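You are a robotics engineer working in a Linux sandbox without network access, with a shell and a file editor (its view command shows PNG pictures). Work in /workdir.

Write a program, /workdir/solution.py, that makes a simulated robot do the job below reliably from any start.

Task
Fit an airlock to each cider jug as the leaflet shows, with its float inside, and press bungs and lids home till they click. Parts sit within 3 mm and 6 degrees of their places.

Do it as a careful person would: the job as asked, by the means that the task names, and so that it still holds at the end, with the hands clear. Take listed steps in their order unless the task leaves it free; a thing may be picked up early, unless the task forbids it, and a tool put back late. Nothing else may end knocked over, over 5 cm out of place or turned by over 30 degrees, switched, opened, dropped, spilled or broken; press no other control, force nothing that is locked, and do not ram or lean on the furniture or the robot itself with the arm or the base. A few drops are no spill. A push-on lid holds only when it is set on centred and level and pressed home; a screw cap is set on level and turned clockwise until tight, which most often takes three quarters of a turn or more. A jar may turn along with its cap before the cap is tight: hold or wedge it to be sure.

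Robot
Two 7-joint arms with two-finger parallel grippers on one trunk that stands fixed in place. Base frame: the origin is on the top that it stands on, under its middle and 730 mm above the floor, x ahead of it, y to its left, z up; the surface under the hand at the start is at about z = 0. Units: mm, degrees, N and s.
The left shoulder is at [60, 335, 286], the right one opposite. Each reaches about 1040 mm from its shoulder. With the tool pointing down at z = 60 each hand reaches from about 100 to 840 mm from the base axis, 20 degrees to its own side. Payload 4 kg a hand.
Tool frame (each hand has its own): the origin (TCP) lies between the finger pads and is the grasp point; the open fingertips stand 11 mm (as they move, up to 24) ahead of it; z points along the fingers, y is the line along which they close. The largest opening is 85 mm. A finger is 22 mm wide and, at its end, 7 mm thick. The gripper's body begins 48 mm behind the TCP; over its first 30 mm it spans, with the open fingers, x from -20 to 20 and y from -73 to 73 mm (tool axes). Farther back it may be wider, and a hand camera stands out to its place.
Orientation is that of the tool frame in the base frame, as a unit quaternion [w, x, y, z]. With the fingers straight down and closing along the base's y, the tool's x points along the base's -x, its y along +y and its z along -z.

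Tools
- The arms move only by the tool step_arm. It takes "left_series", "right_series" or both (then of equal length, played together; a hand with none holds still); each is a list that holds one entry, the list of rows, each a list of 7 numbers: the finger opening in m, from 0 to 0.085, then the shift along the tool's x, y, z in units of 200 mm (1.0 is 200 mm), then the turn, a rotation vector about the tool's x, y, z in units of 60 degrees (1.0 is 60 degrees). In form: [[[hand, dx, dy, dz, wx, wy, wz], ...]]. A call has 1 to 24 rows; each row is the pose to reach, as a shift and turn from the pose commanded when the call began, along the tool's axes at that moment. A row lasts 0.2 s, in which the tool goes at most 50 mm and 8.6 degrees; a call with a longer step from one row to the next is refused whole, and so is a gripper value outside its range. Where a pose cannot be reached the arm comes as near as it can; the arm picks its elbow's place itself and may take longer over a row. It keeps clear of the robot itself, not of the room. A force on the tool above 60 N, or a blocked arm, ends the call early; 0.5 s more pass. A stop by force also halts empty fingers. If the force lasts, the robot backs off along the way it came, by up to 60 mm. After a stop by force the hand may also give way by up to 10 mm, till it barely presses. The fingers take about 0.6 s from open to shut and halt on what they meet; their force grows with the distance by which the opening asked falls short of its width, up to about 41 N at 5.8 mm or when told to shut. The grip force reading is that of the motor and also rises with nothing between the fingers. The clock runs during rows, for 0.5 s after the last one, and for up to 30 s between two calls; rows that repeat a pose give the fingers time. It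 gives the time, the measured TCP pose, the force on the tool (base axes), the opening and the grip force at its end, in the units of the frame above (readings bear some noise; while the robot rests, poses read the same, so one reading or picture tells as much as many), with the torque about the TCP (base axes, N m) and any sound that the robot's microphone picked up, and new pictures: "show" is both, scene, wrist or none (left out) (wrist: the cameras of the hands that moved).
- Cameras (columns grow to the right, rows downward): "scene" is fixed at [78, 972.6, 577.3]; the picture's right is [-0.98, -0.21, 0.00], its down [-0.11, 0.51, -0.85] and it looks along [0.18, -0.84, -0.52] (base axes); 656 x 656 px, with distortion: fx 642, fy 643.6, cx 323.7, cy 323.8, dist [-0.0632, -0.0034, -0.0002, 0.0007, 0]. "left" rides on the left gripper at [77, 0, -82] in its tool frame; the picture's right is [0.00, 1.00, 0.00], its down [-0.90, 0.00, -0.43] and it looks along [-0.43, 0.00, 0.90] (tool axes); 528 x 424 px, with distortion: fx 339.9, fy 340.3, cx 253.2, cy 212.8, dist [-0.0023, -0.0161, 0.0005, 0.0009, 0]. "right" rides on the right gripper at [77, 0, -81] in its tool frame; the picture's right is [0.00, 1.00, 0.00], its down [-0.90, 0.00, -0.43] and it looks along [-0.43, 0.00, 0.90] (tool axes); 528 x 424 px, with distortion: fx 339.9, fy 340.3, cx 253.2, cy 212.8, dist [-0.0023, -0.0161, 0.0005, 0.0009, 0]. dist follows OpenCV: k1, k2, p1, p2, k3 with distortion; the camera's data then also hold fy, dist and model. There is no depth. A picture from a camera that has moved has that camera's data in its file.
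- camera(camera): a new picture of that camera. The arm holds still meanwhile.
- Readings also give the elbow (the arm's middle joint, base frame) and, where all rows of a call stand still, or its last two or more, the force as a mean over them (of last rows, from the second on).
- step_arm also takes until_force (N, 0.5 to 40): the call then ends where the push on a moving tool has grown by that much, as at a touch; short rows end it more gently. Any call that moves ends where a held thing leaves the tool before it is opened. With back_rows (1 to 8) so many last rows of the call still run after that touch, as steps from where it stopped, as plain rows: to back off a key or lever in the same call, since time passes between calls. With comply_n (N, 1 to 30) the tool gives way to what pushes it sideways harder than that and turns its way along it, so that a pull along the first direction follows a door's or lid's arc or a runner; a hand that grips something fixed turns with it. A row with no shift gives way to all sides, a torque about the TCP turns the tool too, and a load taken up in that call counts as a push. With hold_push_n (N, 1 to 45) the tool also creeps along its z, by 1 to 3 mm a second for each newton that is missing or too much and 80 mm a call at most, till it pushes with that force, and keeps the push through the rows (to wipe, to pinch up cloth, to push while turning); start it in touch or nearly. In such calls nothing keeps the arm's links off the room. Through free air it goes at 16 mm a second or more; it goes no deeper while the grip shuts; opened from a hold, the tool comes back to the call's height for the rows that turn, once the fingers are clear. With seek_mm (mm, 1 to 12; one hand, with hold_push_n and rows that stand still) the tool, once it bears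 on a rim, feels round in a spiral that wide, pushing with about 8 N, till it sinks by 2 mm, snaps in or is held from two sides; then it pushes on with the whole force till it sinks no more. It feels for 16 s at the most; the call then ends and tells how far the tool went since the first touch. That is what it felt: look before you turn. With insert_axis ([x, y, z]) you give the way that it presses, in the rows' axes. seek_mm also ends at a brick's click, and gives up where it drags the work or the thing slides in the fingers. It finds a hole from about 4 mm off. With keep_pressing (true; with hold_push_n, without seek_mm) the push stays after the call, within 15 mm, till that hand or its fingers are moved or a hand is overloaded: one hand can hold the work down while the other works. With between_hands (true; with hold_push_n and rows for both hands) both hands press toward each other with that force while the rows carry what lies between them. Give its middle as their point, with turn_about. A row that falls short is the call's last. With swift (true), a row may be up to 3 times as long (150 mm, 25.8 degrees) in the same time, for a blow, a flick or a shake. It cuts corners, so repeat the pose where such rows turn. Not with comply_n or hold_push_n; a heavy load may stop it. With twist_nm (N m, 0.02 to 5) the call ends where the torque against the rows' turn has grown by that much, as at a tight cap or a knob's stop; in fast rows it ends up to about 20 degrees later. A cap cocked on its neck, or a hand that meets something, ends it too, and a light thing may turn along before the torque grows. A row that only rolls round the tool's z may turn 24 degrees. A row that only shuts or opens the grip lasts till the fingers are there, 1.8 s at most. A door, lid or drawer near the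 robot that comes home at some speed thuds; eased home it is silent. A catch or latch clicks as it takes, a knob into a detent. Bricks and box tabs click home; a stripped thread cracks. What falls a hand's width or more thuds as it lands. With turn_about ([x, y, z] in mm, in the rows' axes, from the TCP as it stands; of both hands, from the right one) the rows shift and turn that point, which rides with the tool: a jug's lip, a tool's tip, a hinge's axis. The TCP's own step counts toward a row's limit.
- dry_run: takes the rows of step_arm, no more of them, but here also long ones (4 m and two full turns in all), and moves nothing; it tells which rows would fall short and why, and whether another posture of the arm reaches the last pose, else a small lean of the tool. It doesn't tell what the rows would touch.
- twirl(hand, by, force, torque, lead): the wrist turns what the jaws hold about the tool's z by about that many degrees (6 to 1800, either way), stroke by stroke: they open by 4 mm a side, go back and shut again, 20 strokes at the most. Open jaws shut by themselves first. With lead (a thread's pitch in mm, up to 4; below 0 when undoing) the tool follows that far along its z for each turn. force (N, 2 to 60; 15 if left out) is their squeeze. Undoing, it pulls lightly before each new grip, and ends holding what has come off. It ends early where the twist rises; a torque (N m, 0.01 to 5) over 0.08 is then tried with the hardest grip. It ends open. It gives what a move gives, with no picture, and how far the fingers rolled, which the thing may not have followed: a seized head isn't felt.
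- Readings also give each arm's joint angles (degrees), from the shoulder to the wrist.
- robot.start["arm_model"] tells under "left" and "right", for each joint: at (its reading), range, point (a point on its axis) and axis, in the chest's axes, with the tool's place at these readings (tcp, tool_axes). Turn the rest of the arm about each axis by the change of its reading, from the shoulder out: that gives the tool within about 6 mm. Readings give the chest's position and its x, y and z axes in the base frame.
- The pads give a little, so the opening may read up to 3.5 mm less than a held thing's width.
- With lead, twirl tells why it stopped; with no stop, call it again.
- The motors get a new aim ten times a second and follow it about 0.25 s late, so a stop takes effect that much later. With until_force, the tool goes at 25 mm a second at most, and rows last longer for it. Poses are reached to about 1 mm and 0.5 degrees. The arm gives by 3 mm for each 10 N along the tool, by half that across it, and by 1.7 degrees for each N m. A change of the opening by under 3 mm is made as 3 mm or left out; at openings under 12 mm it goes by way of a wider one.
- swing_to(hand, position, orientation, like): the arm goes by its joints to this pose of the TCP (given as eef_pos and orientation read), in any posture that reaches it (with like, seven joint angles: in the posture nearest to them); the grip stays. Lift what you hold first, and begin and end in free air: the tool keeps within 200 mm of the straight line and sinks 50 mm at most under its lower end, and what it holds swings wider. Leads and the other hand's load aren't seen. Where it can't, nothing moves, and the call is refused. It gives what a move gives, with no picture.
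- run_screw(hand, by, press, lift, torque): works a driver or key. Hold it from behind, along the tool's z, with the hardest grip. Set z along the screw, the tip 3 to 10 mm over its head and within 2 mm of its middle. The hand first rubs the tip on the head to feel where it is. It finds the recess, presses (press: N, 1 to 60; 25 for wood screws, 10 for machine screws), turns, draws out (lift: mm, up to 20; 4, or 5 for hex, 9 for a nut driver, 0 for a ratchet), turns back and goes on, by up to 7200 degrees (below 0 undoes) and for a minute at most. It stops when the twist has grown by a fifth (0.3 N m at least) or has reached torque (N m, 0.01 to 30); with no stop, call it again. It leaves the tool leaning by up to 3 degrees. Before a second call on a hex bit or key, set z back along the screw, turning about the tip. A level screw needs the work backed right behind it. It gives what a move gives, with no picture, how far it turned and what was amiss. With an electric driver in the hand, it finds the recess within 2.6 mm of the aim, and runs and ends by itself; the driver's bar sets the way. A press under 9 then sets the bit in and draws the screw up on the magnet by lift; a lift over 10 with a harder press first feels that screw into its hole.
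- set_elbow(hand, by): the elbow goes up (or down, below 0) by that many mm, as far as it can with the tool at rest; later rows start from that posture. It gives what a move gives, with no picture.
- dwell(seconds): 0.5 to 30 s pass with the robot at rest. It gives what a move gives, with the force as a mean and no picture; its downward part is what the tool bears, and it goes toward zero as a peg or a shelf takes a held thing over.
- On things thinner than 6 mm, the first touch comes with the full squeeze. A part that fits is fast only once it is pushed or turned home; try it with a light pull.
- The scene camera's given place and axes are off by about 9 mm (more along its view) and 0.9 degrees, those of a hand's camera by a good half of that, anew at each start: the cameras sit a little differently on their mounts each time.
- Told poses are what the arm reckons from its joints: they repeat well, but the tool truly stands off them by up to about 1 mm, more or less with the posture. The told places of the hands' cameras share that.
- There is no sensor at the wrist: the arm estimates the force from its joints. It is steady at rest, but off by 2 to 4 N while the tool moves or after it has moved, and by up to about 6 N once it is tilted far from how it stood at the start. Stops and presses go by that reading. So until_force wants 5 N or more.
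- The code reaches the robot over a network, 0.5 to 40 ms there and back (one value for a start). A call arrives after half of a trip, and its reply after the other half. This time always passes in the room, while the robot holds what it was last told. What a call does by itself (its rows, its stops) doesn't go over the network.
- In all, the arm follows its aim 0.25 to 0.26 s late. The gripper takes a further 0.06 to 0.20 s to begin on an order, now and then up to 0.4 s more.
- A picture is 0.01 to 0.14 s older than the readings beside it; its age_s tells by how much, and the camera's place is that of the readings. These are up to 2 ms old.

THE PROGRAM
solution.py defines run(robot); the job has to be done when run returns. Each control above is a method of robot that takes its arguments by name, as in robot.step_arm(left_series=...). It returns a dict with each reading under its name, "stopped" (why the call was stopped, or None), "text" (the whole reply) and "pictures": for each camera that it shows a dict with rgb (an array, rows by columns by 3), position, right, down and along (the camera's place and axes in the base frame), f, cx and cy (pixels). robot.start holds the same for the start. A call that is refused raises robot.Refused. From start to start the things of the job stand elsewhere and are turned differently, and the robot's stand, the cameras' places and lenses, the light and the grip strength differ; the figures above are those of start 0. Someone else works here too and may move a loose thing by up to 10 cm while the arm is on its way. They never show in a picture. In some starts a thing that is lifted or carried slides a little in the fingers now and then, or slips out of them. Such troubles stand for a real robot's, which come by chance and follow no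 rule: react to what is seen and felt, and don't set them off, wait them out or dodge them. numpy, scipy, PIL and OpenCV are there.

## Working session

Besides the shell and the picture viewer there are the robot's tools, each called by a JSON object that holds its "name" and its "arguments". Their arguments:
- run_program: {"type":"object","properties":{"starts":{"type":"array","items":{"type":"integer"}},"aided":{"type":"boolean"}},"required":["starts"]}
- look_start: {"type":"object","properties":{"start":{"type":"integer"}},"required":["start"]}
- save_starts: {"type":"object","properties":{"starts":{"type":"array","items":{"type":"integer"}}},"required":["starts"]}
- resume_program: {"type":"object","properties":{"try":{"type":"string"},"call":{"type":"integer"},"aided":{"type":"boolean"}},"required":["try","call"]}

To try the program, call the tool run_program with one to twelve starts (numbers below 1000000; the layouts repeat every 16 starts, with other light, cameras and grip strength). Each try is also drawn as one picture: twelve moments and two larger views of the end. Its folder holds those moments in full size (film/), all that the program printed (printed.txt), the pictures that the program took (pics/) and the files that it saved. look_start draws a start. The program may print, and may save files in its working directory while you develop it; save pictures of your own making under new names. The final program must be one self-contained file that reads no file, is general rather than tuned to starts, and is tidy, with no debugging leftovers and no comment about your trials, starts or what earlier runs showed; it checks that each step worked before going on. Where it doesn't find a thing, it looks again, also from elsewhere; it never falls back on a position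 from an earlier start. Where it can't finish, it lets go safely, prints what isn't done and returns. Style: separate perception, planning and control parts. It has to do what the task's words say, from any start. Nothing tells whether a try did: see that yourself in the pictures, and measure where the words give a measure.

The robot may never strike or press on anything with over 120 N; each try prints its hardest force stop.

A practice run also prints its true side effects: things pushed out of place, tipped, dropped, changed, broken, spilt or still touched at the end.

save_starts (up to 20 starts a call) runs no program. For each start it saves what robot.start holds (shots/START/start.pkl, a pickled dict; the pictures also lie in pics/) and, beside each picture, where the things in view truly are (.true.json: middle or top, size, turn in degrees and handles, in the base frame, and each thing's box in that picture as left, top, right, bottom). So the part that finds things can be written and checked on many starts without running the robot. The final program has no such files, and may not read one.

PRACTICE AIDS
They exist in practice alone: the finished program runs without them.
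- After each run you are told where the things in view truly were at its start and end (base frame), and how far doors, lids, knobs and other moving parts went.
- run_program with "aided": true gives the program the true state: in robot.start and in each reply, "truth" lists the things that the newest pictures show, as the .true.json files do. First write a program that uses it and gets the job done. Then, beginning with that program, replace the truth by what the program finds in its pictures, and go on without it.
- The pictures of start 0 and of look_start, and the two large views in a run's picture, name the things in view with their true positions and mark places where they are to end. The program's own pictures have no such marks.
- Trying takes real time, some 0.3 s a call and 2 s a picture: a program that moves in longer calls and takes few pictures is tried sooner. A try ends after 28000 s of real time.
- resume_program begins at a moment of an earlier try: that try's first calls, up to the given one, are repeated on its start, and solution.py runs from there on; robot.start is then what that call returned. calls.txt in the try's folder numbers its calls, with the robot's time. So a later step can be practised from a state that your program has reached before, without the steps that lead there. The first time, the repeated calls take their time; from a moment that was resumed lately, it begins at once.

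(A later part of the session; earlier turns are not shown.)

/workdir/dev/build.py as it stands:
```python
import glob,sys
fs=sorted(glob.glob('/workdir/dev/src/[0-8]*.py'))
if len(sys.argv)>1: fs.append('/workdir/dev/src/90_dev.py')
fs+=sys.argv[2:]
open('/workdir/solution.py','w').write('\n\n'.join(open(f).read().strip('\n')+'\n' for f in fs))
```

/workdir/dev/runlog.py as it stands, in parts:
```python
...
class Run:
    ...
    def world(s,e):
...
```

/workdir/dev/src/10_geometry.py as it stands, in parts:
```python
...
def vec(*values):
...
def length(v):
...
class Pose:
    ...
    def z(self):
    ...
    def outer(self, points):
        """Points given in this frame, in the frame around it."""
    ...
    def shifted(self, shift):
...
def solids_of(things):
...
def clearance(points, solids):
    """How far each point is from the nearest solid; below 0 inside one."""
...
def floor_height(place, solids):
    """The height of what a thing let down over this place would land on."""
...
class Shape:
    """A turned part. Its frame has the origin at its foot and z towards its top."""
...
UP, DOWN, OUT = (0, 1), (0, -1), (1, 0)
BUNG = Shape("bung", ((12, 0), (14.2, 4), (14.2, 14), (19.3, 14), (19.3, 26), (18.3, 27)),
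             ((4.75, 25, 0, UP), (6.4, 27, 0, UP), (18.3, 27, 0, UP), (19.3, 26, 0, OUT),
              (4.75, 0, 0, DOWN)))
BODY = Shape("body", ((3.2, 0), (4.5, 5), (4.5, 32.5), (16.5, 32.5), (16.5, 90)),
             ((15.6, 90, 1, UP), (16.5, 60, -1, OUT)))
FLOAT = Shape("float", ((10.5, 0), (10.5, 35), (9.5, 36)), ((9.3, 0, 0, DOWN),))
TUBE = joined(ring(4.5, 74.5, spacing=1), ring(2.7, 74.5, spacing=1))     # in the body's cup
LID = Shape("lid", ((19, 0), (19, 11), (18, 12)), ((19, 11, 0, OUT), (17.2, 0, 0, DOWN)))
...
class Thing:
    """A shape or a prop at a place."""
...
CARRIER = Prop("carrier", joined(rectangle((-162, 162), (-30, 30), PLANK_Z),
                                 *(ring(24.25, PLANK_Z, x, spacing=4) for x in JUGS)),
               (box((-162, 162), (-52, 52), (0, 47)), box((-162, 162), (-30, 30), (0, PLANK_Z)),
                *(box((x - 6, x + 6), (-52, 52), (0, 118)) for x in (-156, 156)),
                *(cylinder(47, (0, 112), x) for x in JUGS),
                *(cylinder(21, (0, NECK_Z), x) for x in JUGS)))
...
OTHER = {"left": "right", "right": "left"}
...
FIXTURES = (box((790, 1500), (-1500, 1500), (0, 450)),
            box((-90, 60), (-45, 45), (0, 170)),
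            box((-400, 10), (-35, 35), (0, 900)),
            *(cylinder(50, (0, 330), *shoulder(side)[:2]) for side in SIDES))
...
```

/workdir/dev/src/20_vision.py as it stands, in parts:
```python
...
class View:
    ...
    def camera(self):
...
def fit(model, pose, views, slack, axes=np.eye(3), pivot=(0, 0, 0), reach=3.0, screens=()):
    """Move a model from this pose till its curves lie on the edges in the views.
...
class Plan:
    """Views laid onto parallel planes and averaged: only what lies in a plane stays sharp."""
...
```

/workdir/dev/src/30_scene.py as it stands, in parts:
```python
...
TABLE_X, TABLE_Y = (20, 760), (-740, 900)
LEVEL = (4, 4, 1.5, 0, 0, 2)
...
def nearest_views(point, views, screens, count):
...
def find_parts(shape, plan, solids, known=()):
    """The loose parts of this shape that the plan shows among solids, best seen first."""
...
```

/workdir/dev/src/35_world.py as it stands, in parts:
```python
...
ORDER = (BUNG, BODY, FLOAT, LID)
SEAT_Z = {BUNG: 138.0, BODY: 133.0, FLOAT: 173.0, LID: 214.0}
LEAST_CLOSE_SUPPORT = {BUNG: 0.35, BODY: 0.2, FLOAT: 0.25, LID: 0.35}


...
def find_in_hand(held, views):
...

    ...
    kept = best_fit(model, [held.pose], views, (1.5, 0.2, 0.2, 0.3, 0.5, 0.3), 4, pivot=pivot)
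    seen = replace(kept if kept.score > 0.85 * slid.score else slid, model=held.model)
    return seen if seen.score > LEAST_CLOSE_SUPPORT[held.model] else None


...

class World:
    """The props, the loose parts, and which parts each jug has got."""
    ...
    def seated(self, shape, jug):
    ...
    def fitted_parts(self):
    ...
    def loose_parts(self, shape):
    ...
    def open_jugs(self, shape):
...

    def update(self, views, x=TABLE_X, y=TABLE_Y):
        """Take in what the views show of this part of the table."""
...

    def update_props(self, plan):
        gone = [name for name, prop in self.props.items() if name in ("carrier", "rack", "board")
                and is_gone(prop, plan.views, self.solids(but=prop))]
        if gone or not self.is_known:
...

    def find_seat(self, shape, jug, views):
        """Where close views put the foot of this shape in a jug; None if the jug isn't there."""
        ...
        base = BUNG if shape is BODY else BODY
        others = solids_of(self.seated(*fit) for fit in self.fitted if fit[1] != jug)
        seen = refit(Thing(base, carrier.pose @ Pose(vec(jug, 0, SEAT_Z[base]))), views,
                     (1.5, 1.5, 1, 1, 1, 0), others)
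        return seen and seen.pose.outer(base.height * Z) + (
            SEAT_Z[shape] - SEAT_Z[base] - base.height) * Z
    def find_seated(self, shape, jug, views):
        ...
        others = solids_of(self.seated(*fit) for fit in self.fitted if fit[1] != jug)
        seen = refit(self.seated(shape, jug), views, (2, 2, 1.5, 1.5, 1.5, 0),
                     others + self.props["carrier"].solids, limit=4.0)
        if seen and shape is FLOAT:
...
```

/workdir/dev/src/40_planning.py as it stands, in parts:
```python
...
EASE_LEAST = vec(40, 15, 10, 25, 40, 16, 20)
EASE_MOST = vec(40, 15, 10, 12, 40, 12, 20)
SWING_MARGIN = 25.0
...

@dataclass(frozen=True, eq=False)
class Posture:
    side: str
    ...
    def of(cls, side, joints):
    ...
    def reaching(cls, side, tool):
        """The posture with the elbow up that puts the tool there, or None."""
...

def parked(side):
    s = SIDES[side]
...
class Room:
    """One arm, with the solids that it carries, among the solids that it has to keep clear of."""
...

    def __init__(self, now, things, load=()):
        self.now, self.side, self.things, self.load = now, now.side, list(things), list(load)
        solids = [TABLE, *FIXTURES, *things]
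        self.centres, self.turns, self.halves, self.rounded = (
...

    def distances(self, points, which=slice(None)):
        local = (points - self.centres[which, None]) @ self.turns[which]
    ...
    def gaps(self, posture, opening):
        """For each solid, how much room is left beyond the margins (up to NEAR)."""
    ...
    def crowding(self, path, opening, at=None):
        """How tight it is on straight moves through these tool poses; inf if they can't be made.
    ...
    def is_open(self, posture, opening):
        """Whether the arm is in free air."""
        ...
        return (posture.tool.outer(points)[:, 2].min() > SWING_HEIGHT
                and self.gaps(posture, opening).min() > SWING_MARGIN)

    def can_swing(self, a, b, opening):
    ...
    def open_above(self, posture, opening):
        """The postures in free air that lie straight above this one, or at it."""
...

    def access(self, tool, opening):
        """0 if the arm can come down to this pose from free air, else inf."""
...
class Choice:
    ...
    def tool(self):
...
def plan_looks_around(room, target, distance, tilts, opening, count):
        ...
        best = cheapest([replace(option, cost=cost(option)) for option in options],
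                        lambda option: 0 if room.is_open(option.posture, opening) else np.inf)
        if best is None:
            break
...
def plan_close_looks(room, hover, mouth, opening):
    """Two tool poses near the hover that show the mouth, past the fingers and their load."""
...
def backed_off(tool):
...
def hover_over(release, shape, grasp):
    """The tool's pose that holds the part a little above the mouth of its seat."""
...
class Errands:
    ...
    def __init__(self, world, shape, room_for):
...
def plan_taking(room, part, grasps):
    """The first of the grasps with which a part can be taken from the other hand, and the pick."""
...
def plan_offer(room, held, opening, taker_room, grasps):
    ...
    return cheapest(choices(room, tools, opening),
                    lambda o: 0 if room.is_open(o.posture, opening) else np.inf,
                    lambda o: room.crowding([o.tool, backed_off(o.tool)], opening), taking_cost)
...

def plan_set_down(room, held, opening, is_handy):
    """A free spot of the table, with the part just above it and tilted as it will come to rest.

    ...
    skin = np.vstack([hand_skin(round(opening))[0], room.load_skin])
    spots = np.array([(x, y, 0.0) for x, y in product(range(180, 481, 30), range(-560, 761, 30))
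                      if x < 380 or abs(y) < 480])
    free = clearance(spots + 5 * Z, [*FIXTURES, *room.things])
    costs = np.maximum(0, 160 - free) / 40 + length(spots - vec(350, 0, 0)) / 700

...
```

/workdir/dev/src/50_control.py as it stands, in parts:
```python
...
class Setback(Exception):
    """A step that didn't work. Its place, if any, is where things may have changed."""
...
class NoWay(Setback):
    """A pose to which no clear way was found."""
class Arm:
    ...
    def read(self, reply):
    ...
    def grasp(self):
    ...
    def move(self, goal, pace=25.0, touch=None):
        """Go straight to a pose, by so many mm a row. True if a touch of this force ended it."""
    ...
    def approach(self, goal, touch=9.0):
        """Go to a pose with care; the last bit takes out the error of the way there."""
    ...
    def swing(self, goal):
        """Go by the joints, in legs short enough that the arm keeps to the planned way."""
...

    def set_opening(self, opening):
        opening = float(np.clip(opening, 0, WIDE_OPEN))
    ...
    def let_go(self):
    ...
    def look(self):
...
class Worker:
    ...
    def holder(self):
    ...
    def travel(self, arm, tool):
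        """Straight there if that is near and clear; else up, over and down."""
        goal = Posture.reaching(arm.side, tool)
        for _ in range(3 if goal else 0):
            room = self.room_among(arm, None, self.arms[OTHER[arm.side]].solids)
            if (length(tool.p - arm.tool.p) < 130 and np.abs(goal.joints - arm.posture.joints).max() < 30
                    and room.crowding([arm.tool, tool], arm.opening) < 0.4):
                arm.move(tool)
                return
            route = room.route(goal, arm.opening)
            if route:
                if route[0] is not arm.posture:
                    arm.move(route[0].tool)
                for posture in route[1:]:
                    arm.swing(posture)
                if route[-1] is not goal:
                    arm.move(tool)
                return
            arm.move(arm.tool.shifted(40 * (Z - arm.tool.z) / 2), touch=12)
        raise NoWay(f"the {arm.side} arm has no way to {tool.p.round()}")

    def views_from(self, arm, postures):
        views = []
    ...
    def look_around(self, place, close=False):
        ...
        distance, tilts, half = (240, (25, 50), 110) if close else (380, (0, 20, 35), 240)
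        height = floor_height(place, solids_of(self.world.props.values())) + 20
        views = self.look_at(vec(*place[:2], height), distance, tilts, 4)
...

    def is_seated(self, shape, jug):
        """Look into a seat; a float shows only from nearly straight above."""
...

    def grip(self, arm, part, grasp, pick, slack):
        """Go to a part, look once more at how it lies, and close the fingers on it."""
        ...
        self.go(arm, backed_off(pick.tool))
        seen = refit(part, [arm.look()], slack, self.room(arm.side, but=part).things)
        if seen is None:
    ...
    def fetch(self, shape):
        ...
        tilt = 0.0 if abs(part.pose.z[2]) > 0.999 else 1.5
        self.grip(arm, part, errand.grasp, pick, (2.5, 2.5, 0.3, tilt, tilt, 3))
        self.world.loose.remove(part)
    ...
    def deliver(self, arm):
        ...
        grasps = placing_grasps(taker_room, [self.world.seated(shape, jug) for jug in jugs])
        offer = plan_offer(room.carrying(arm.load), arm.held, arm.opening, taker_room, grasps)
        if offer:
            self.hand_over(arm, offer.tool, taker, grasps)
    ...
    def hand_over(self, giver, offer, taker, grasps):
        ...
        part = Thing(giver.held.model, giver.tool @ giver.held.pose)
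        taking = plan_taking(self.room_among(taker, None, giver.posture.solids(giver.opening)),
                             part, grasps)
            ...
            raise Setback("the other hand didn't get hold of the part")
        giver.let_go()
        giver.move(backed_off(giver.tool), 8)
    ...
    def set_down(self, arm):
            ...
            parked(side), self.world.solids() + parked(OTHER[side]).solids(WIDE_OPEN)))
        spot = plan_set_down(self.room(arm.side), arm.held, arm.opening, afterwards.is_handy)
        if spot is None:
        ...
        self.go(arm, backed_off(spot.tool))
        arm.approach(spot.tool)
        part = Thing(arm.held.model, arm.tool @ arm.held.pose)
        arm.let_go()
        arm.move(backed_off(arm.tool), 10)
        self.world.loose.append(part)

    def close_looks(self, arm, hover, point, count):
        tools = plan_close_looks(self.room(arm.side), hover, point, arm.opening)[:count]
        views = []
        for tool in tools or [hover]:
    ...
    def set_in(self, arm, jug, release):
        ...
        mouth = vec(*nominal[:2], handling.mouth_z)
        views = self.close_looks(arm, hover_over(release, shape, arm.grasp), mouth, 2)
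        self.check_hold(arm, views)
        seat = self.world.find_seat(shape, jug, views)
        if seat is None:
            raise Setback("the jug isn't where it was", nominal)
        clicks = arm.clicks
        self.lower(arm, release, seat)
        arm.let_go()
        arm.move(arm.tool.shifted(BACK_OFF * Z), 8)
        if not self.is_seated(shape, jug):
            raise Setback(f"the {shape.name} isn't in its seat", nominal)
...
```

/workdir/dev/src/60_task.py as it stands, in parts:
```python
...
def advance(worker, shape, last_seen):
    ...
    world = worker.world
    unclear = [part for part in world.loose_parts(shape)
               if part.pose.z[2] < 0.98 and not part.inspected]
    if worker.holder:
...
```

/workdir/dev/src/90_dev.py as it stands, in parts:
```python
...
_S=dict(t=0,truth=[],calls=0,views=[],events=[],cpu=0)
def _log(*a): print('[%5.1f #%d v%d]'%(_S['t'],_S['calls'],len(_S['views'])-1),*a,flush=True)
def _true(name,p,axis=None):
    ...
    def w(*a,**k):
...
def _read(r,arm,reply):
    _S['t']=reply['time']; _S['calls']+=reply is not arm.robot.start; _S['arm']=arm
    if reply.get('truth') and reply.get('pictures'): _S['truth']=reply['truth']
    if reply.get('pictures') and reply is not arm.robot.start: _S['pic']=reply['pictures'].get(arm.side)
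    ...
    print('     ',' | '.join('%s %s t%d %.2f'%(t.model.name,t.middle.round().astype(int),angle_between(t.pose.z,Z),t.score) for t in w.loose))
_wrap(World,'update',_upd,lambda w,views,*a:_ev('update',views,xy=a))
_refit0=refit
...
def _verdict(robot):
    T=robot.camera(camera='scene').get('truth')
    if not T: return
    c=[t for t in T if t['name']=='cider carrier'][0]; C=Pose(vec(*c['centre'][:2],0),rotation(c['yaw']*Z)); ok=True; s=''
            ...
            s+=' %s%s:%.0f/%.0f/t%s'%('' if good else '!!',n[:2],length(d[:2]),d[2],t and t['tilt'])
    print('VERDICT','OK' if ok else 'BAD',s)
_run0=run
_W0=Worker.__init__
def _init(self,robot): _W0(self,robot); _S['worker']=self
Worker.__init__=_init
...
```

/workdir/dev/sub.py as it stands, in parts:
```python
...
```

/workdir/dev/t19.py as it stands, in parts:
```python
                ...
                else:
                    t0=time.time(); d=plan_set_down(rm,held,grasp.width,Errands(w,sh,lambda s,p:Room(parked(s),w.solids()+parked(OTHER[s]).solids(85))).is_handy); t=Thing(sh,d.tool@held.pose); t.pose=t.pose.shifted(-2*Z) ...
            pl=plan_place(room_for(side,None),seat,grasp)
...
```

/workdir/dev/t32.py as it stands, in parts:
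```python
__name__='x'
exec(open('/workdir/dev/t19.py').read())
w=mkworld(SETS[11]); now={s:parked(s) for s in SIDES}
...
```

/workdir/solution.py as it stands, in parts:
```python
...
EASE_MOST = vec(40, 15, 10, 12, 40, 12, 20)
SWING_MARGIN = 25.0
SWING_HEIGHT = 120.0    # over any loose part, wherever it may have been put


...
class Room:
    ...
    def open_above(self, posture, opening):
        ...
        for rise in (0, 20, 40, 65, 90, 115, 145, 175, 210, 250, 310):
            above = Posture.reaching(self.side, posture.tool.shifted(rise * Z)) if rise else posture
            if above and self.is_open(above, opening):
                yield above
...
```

```bash
cd /workdir && cat > /tmp/e2.py <<'EOF'
exec(open('/workdir/dev/sub.py').read())
sub(10,'FLOAT = Shape("float", ((10.5, 0), (10.5, 35), (9.5, 36)), ((9.3, 0, 0, DOWN),))',
 'FLOAT = Shape("float", ((10.5, 0), (10.5, 35), (9.5, 36)), ((9.5, 36, 0, UP), (9.3, 0, 0, DOWN)))')
# world
sub(35,"LEAST_CLOSE_SUPPORT = {BUNG: 0.35, BODY: 0.2, FLOAT: 0.25, LID: 0.35}\n",
 "LEAST_CLOSE_SUPPORT = {BUNG: 0.35, BODY: 0.25, FLOAT: 0.25, LID: 0.35}\nSURE_SUPPORT = 0.38\nSTANDS = (\"carrier\", \"rack\", \"board\")\n")
sub(35,"kept if kept.score > 0.85 * slid.score else slid","kept if kept.score > slid.score - 0.11 else slid")
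between(35,"    def update(self, views, x=TABLE_X","    def update_props(self, plan):",'''    def table_spots(self):
        """Spots among the work or close beside it, and so well in from the table's edges."""
        spots = np.array([(x, y, 0.0) for x in range(150, 600, 30) for y in range(-750, 900, 30)])
        stands = [self.props[name].pose.p for name in STANDS if name in self.props]
        return spots[length(spots[:, None] - stands).min(axis=1) < 250]

    def update(self, views, x=TABLE_X, y=TABLE_Y, held=None):
        """Take in what the views show of this part of the table, while a shape may be held."""
        plan = Plan(views, np.clip(x, *TABLE_X), np.clip(y, *TABLE_Y))
        self.update_props(plan)
        for shape in ORDER:
            known = self.loose_parts(shape)
            self.loose = [part for part in self.loose if part not in known]
            wanted = len(self.open_jugs(shape)) - (shape is held)
            if wanted:
                solids = [*self.solids(), *FIXTURES]
                unseen = [part for part in known
                          if len(nearest_views(part.middle, views, solids, 2)) < 2]
                found = find_parts(shape, plan, solids + solids_of(unseen),
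                                   [part for part in known if part not in unseen])
                found = [next((old for old in known if old.inspected and is_same(old, part)), part)
                         for part in found]
                self.loose += sorted(unseen + found, key=lambda part: -part.score)[:wanted]

    def note_inspected(self, place):
        """What a close look at this place didn't bear out isn't there."""
        for part in [part for part in self.loose if length((part.middle - place)[:2]) < 40]:
            part.inspected = True
            if part.score < SURE_SUPPORT:
                self.loose.remove(part)

''')
sub(35,'''if name in ("carrier", "rack", "board")
                and is_gone''','''if name in STANDS
                and is_gone''')
sub(35,"class World:",'''def is_same(old, new):
    return length(old.middle - new.middle) < 4 and abs(old.pose.z @ new.pose.z) > 0.98


class World:''')
between(35,"    def find_seat(self, shape, jug, views):","        return seen and seen.pose.outer(base",'''    def screens_for(self, jug):
        return solids_of(self.seated(*fit) for fit in self.fitted if fit[1] != jug)

    def find_seat(self, shape, jug, views):
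        """Where close views put the foot of this shape in a jug; None if they don't show it."""
        if shape is BUNG:
            carrier = best_fit(CARRIER, [self.props["carrier"].pose], views, LEVEL, 6,
                               screens=self.screens_for(jug))
            return carrier.pose.outer(vec(jug, 0, SEAT_Z[BUNG])) if carrier.score > 0.3 else None
        base = BUNG if shape is BODY else BODY
        seen = refit(self.seated(base, jug), views, (1.5, 1.5, 1, 1, 1, 0), self.screens_for(jug))
''')
sub(35,'''        others = solids_of(self.seated(*fit) for fit in self.fitted if fit[1] != jug)
        seen = refit(self.seated(shape, jug), views, (2, 2, 1.5, 1.5, 1.5, 0),
                     others + self.props["carrier"].solids, limit=4.0)''','''        seen = refit(self.seated(shape, jug), views, (2, 2, 1.5, 1.5, 1.5, 0),
                     self.screens_for(jug) + self.props["carrier"].solids, limit=4.0)''')
# planning
sub(40,"EASE_MOST = vec(40, 15,","EASE_MOST = vec(75, 15,")
sub(40,'''def parked(side):''','''def hub(posture):
    """An easy posture high over the table, with the same roll of the hand."""
    return Posture.of(posture.side, vec(0, 5, 0, 85, 0, 80, posture.joints[6]))


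def parked(side):''')
sub(40,'''    def __init__(self, now, things, load=()):
        self.now, self.side, self.things, self.load = now, now.side, list(things), list(load)
''','''    def __init__(self, now, things, load=(), margin=SWING_MARGIN):
        self.now, self.side, self.things, self.load = now, now.side, list(things), list(load)
        self.margin = margin
''')
sub(40,"self.gaps(posture, opening).min() > SWING_MARGIN)","self.gaps(posture, opening).min() > self.margin)")
sub(40,'''    def distances(self, points''','''    def with_less_margin(self):
        return Room(self.now, self.things, self.load, self.margin / 3)

    def distances(self, points''')
between(40,"    def access(self, tool, opening):","@dataclass(frozen=True, eq=False)\nclass Choice:",'''    def leads_out(self, posture, opening):
        return self.is_open(posture, opening) and self.can_swing(posture, hub(posture), opening)

    def way_out(self, posture, opening):
        """The lowest posture above this one from which the arm can swing to its hub, or None."""
        return next((above for above in self.open_above(posture, opening)
                     if self.leads_out(above, opening)), None)

    def access(self, tool, opening):
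        """0 if the arm can come down to this pose from its hub, else inf."""
        posture = Posture.reaching(self.side, tool)
        return 0.0 if posture and self.way_out(posture, opening) else np.inf

    def route(self, goal, opening):
        """The postures to swing through: the arm rises to the first, and sinks from the last.

        The lowest route is taken; None if there is none.
        """
        ends = sorted(product(self.open_above(self.now, opening), self.open_above(goal, opening)),
                      key=lambda pair: pair[0].tool.p[2] + pair[1].tool.p[2])
        for a, b in ends:
            if self.can_swing(a, b, opening):
                return [a, b]
        a, b = self.way_out(self.now, opening), self.way_out(goal, opening)
        if a and b and self.can_swing(hub(a), hub(b), opening):
            return [a, hub(a), hub(b), b]
        return None


''')
sub(40,"lambda option: 0 if room.is_open(option.posture, opening) else np.inf)\n        if best is None","lambda option: 0 if room.leads_out(option.posture, opening) else np.inf)\n        if best is None")
sub(40,"lambda o: 0 if room.is_open(o.posture, opening) else np.inf,","lambda o: 0 if room.leads_out(o.posture, opening) else np.inf,")
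sub(40,"def plan_set_down(room, held, opening, is_handy):\n    \"\"\"A free spot of the table,","def plan_set_down(room, held, opening, spots, is_handy):\n    \"\"\"The best of these spots,")
between(40,"    spots = np.array([(x, y, 0.0) for x, y in product(range(180","    free = clearance(spots","")
sub(40,"costs = np.maximum(0, 160 - free) / 40","costs = np.maximum(0, 140 - free) / 40")
# control
between(50,"        goal = Posture.reaching(arm.side, tool)\n        for _ in range(3","    def views_from(",'''        goal = Posture.reaching(arm.side, tool)
        for _ in range(3 if goal else 0):
            room = self.room_among(arm, None, self.arms[OTHER[arm.side]].solids)
            near = (length(tool.p - arm.tool.p) < 130
                    and np.abs(goal.joints - arm.posture.joints).max() < 30)
            if near and room.crowding([arm.tool, tool], arm.opening) < 0.4:
                arm.move(tool)
                return
            route = room.route(goal, arm.opening) or room.with_less_margin().route(goal, arm.opening)
            if route:
                arm.follow(route, goal)
                return
            if any(room.open_above(arm.posture, arm.opening)):
                break
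            arm.move(arm.tool.shifted(20 * (Z - arm.tool.z)), touch=12)
        raise NoWay(f"the {arm.side} arm has no way to {tool.p.round()}")

''')
sub(50,'''    def set_opening(self, opening):''','''    def follow(self, route, goal):
        if route[0] is not self.posture:
            self.move(route[0].tool)
        for posture in route[1:]:
            self.swing(posture)
        if route[-1] is not goal:
            self.move(goal.tool)

    def set_opening(self, opening):''')
between(50,"        height = floor_height(place, solids_of(self.world.props.values())) + 20","    def is_seated(",'''        world, holder = self.world, self.holder
        height = floor_height(place, solids_of([*world.props.values(), *world.fitted_parts()]))
        views = self.look_at(vec(*place[:2], height + 20), distance, tilts, 4)
        if len(views) >= 2:
            world.update(views, place[0] + vec(-half, half), place[1] + vec(-half, half),
                         holder and holder.held.model)
        if close:
            world.note_inspected(place)

''')
sub(50,"    def grip(self, arm, part, grasp, pick, slack):","    def grip(self, arm, part, grasp, pick, slack, screens):")
sub(50,"slack, self.room(arm.side, but=part).things)","slack, screens)")
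sub(50,"pick, (2.5, 2.5, 0.3, tilt, tilt, 3))","pick, (2.5, 2.5, 0.3, tilt, tilt, 3),\n                  self.world.solids(but=part))")
between(50,"        taking = plan_taking(self.room_among(taker","        giver.let_go()",'''        giver_solids = giver.posture.solids(giver.opening)
        taking = plan_taking(self.room_among(taker, None, giver_solids), part, grasps)
        try:
            if taking is None:
                raise Setback("the other hand can't reach the part")
            self.grip(taker, part, *taking, (2, 2, 2, 1.5, 1.5, 1.5), giver_solids)
            if taker.grip_force < 6:
                taker.let_go()
                taker.move(backed_off(taker.tool), 10)
                raise Setback("the other hand didn't get hold of the part")
        except Setback:
            if giver.grip_force >= 6:
                self.set_down(giver)
            raise
''')
sub(50,"arm.held, arm.opening, afterwards.is_handy)","arm.held, arm.opening,\n                             self.world.table_spots(), afterwards.is_handy)")
sub(50,'''        arm.approach(spot.tool)
        part = Thing(arm.held.model, arm.tool @ arm.held.pose)
''','''        arm.approach(spot.tool)
        if not arm.move(spot.tool.shifted(-7 * Z), 1.0, touch=6):
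            arm.move(backed_off(spot.tool), 10)
            raise Setback("the table wasn't felt", spot.tool.p)
        arm.move(arm.tool.shifted(1.5 * Z))
        part = Thing(arm.held.model, arm.tool @ arm.held.pose)
''')
sub(50,'''        seat = self.world.find_seat(shape, jug, views)
        if seat is None:
            raise Setback("the jug isn't where it was", nominal)
''','''        seat = self.world.find_seat(shape, jug, views)
        if seat is None:
            seat = self.world.find_seat(shape, jug, self.look_at(mouth, 220, (15, 30), 2))
            if seat is None:
                raise Setback("the jug isn't where it was", nominal)
            self.go(arm, hover)
            self.check_hold(arm, [arm.look()])
''')
sub(50,'''        views = self.close_looks(arm, hover_over(release, shape, arm.grasp), mouth, 2)
''','''        hover = hover_over(release, shape, arm.grasp)
        views = self.close_looks(arm, hover, mouth)
''')
sub(50,'''    def close_looks(self, arm, hover, point, count):
        tools = plan_close_looks(self.room(arm.side), hover, point, arm.opening)[:count]
''','''    def close_looks(self, arm, hover, point):
        tools = plan_close_looks(self.room(arm.side), hover, point, arm.opening)
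''')
sub(60,'''    unclear = [part for part in world.loose_parts(shape)
               if part.pose.z[2] < 0.98 and not part.inspected]''','''    unclear = [part for part in world.loose_parts(shape) if not part.inspected
               and (part.pose.z[2] < 0.98 or part.score < SURE_SUPPORT)]''')
# dev tail
sub(90,"def _log(*a): print('[%5.1f #%d v%d]'%(_S['t'],_S['calls'],len(_S['views'])-1),*a,flush=True)",
'''_F=open('log.txt','w'); _print=print
def print(*a,**k):
    _print(*a,file=_F,flush=True)
    if not str(a[0]).startswith(('[',' ')): _print('%d'%_S['t'],*[str(x)[:700] for x in a])
def _log(*a): print('[%5.1f #%d v%d]'%(_S['t'],_S['calls'],len(_S['views'])-1),*a)''')
sub(90,"    if reply.get('truth') and reply.get('pictures'): _S['truth']=reply['truth']","    if reply.get('truth'): _S['truth']=reply['truth']")
sub(90,"lambda w,views,*a:_ev('update',views,xy=a))","lambda w,views,*a:_ev('update',views,xy=a[:2]))")
sub(90,"    T=robot.camera(camera='scene').get('truth')\n","    T=_S['truth']\n")
sub(90,"_run0=run\n","_run0=run\n_wrap(None,'fit_all',None,lambda w,sh: sh is LID and w.arms['left'].robot.camera(camera='scene'))\n")
sub(90,"    print('VERDICT','OK' if ok else 'BAD',s)","    print('VERDICT','OK' if ok else 'BAD '+' '.join(x for x in s.split() if '!!' in x)); print(' ',s)")
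s=open('/workdir/dev/t19.py').read()
s=s.replace("d=plan_set_down(rm,held,grasp.width,","d=plan_set_down(rm,held,grasp.width,w.table_spots(),")
open('/workdir/dev/t19.py','w').write(s)
EOF
python /tmp/e2.py && export OMP_NUM_THREADS=1 OPENBLAS_NUM_THREADS=1 && (timeout 570 python dev/t19.py 6 10 0 4 7 > /tmp/o1.txt 2>&1 & timeout 570 python dev/t19.py 11 9 3 1 8 > /tmp/o2.txt 2>&1; wait); grep -h "start\|NO PLAN\|None\|OFFER\|Error\|line\|t 8\|t 9" /tmp/o1.txt /tmp/o2.txt | cut -c1-200
```

```text
start22
  body  t 90 left  jug 100 cost 7.86 (g 2.25 p 0.61) lean   90 tilt 14 open+18  8.1s r1 [365, 143] OFFER None 0.1s SET DOWN [ 373.75 -275.     16.  ] [ 1. -0.  0.] 0.9904233126046046 2.0s
  body  t 90 right jug 100 cost 1.21 (g 0.55 p 0.52) lean   45 tilt 45 open+18  1.8s r1 [430, 163] | place 0.10 drop 0 looks [(-28, 65, -127), (57, 0, 7)] r2 [163, 656] 0.1s
start29
  float t 89 left  jug-100 cost 8.74 (g 1.12 p 0.62) lean  -90 tilt  0 open+18  4.2s r1 [298, 161] OFFER None 7.6s SET DOWN [ 318. -270.   10.] [-1.  0.  0.] 1.0308113664105347 2.3s
  float t 89 left  jug-100 cost 2.00 (g 1.12 p 0.29) lean   75 tilt 14 open+18  2.3s r1 [163, 158] | place 0.41 drop 32 looks [(-19, -65, -72), (-19, 65, -72)] r2 [268, 400, 400, 304] 0.1s
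start16
  body  t 90 left  jug-100 cost 6.33 (g 0.85 p 0.48) lean  105 tilt 21 open+18  4.6s r1 [295, 158] OFFER (0.06, array([ 13.,   5.,   0., 106., -59.,  68., 100.])) 0.1s take 0.29 [  5.   2.   0.  98. -
start20
start23
  body  t 90 left  jug 100 cost 3.37 (g 1.27 p 1.61) lean   75 tilt 26 open+8  12.1s r1 [450, 182] | place 0.51 drop 1 looks [(-28, 65, -106), (-19, -65, -72)] r2 [207, 244] 0.1s
  body  t 90 left  jug-100 cost 6.55 (g 0.82 p 0.73) lean  120 tilt 36 open+18  9.0s r1 [359, 175] OFFER (0.09, array([ 11.,  10.,   0.,  82., -29.,  95., 103.])) 0.2s take 0.51 [  22.   -1.    0.  13
start30
  float t 89 left  jug 100 cost 6.74 (g 1.19 p 0.55) lean  -98 tilt 10 open+18  4.0s r1 [298, 160] OFFER (0.06, array([ -5.,   2.,   0., 102., -48.,  84., -75.])) 0.1s take 0.33 [ 45.   1.   0.  97. -
start28
  float t 90 left  jug-100 cost 1.93 (g 1.27 p 0.31) lean   90 tilt 14 open+18  2.9s r1 [430, 208] | place 0.32 drop 32 looks [(0, 65, -110), (70, 0, -75)] r2 [158, 279] 0.1s
start19
  body  t 89 left  jug-100 cost 6.25 (g 0.70 p 0.55) lean  120 tilt 30 open+18  4.0s r1 [315, 152] OFFER (0.06, array([  3.,  -7.,   0., 108., -42.,  70., 132.])) 0.2s take 0.51 [  22.   -1.    0.  13
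  float t 89 left  jug 100 cost 2.01 (g 1.19 p 0.13) lean   82 tilt 10 open+18  2.2s r1 [298, 160] | place 0.65 drop 32 looks [(-10, 65, -74), (-6, -65, -45)] r2 [160, 282] 0.1s
start17
  body  t 89 left  jug-100 cost 1.44 (g 0.82 p 0.45) lean   60 tilt 33 open+18  7.1s r1 [275, 202] | place 0.25 drop 0 looks [(-55, 65, -95), (30, 0, -18)] r2 [177, 400, 400, 273] 0.1s
  body  t 90 left  jug 100 cost 6.66 (g 0.70 p 0.96) lean  120 tilt 30 open+18  4.4s r1 [363, 297] OFFER (0.06, array([  3.,  -7.,   0., 108., -42.,  70., 132.])) 0.3s take 0.51 [  22.   -1.    0.  13
start25
  body  t 89 left  jug-100 cost 4.09 (g 1.22 p 2.19) lean   82 tilt  7 open+18  10.9s r1 [295, 162] | place 0.77 drop 1 looks [(0, 0, 0), (10, 0, 74)] r2 [162, 400, 400, 262] 0.1s
  body  t 90 left  jug 100 cost 6.31 (g 1.07 p 0.24) lean   98 tilt 16 open+18  4.9s r1 [262, 404] OFFER (0.1, array([ 72.,  -8.,   0., 125.,  76.,  34.,  -9.])) 0.8s take 0.53 [ -9.  -5.   0. 135. -8
```

```bash
cd /workdir && python - <<'EOF'
exec(open('/workdir/dev/sub.py').read())
sub(40,'''            above = Posture.reaching(self.side, posture.tool.shifted(rise * Z)) if rise else posture
''','''            if rise and posture.tool.p[2] + rise > HIGHEST_RISE:
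                return
            above = Posture.reaching(self.side, posture.tool.shifted(rise * Z)) if rise else posture
''')
sub(40,"SWING_MARGIN = 25.0\n","SWING_MARGIN = 25.0\nHIGHEST_RISE = 520.0\n")
EOF
python dev/build.py dev && python -c "import ast;ast.parse(open('solution.py').read())" && export OMP_NUM_THREADS=1 OPENBLAS_NUM_THREADS=1 && timeout 300 python dev/t19.py 6 | grep "t 9\|None" | cut -c1-200
```

```text
  body  t 90 left  jug 100 cost 7.86 (g 2.25 p 0.61) lean   90 tilt 14 open+18  8.3s r1 [365, 143] OFFER None 0.1s SET DOWN [ 373.75 -275.     16.  ] [ 1. -0.  0.] 0.9904233126046046 1.9s
  body  t 90 right jug 100 cost 1.21 (g 0.55 p 0.52) lean   45 tilt 45 open+18  1.7s r1 [430, 163] | place 0.10 drop 0 looks [(-4, 65, -103), (57, 0, 7)] r2 [163, 366] 0.1s
```

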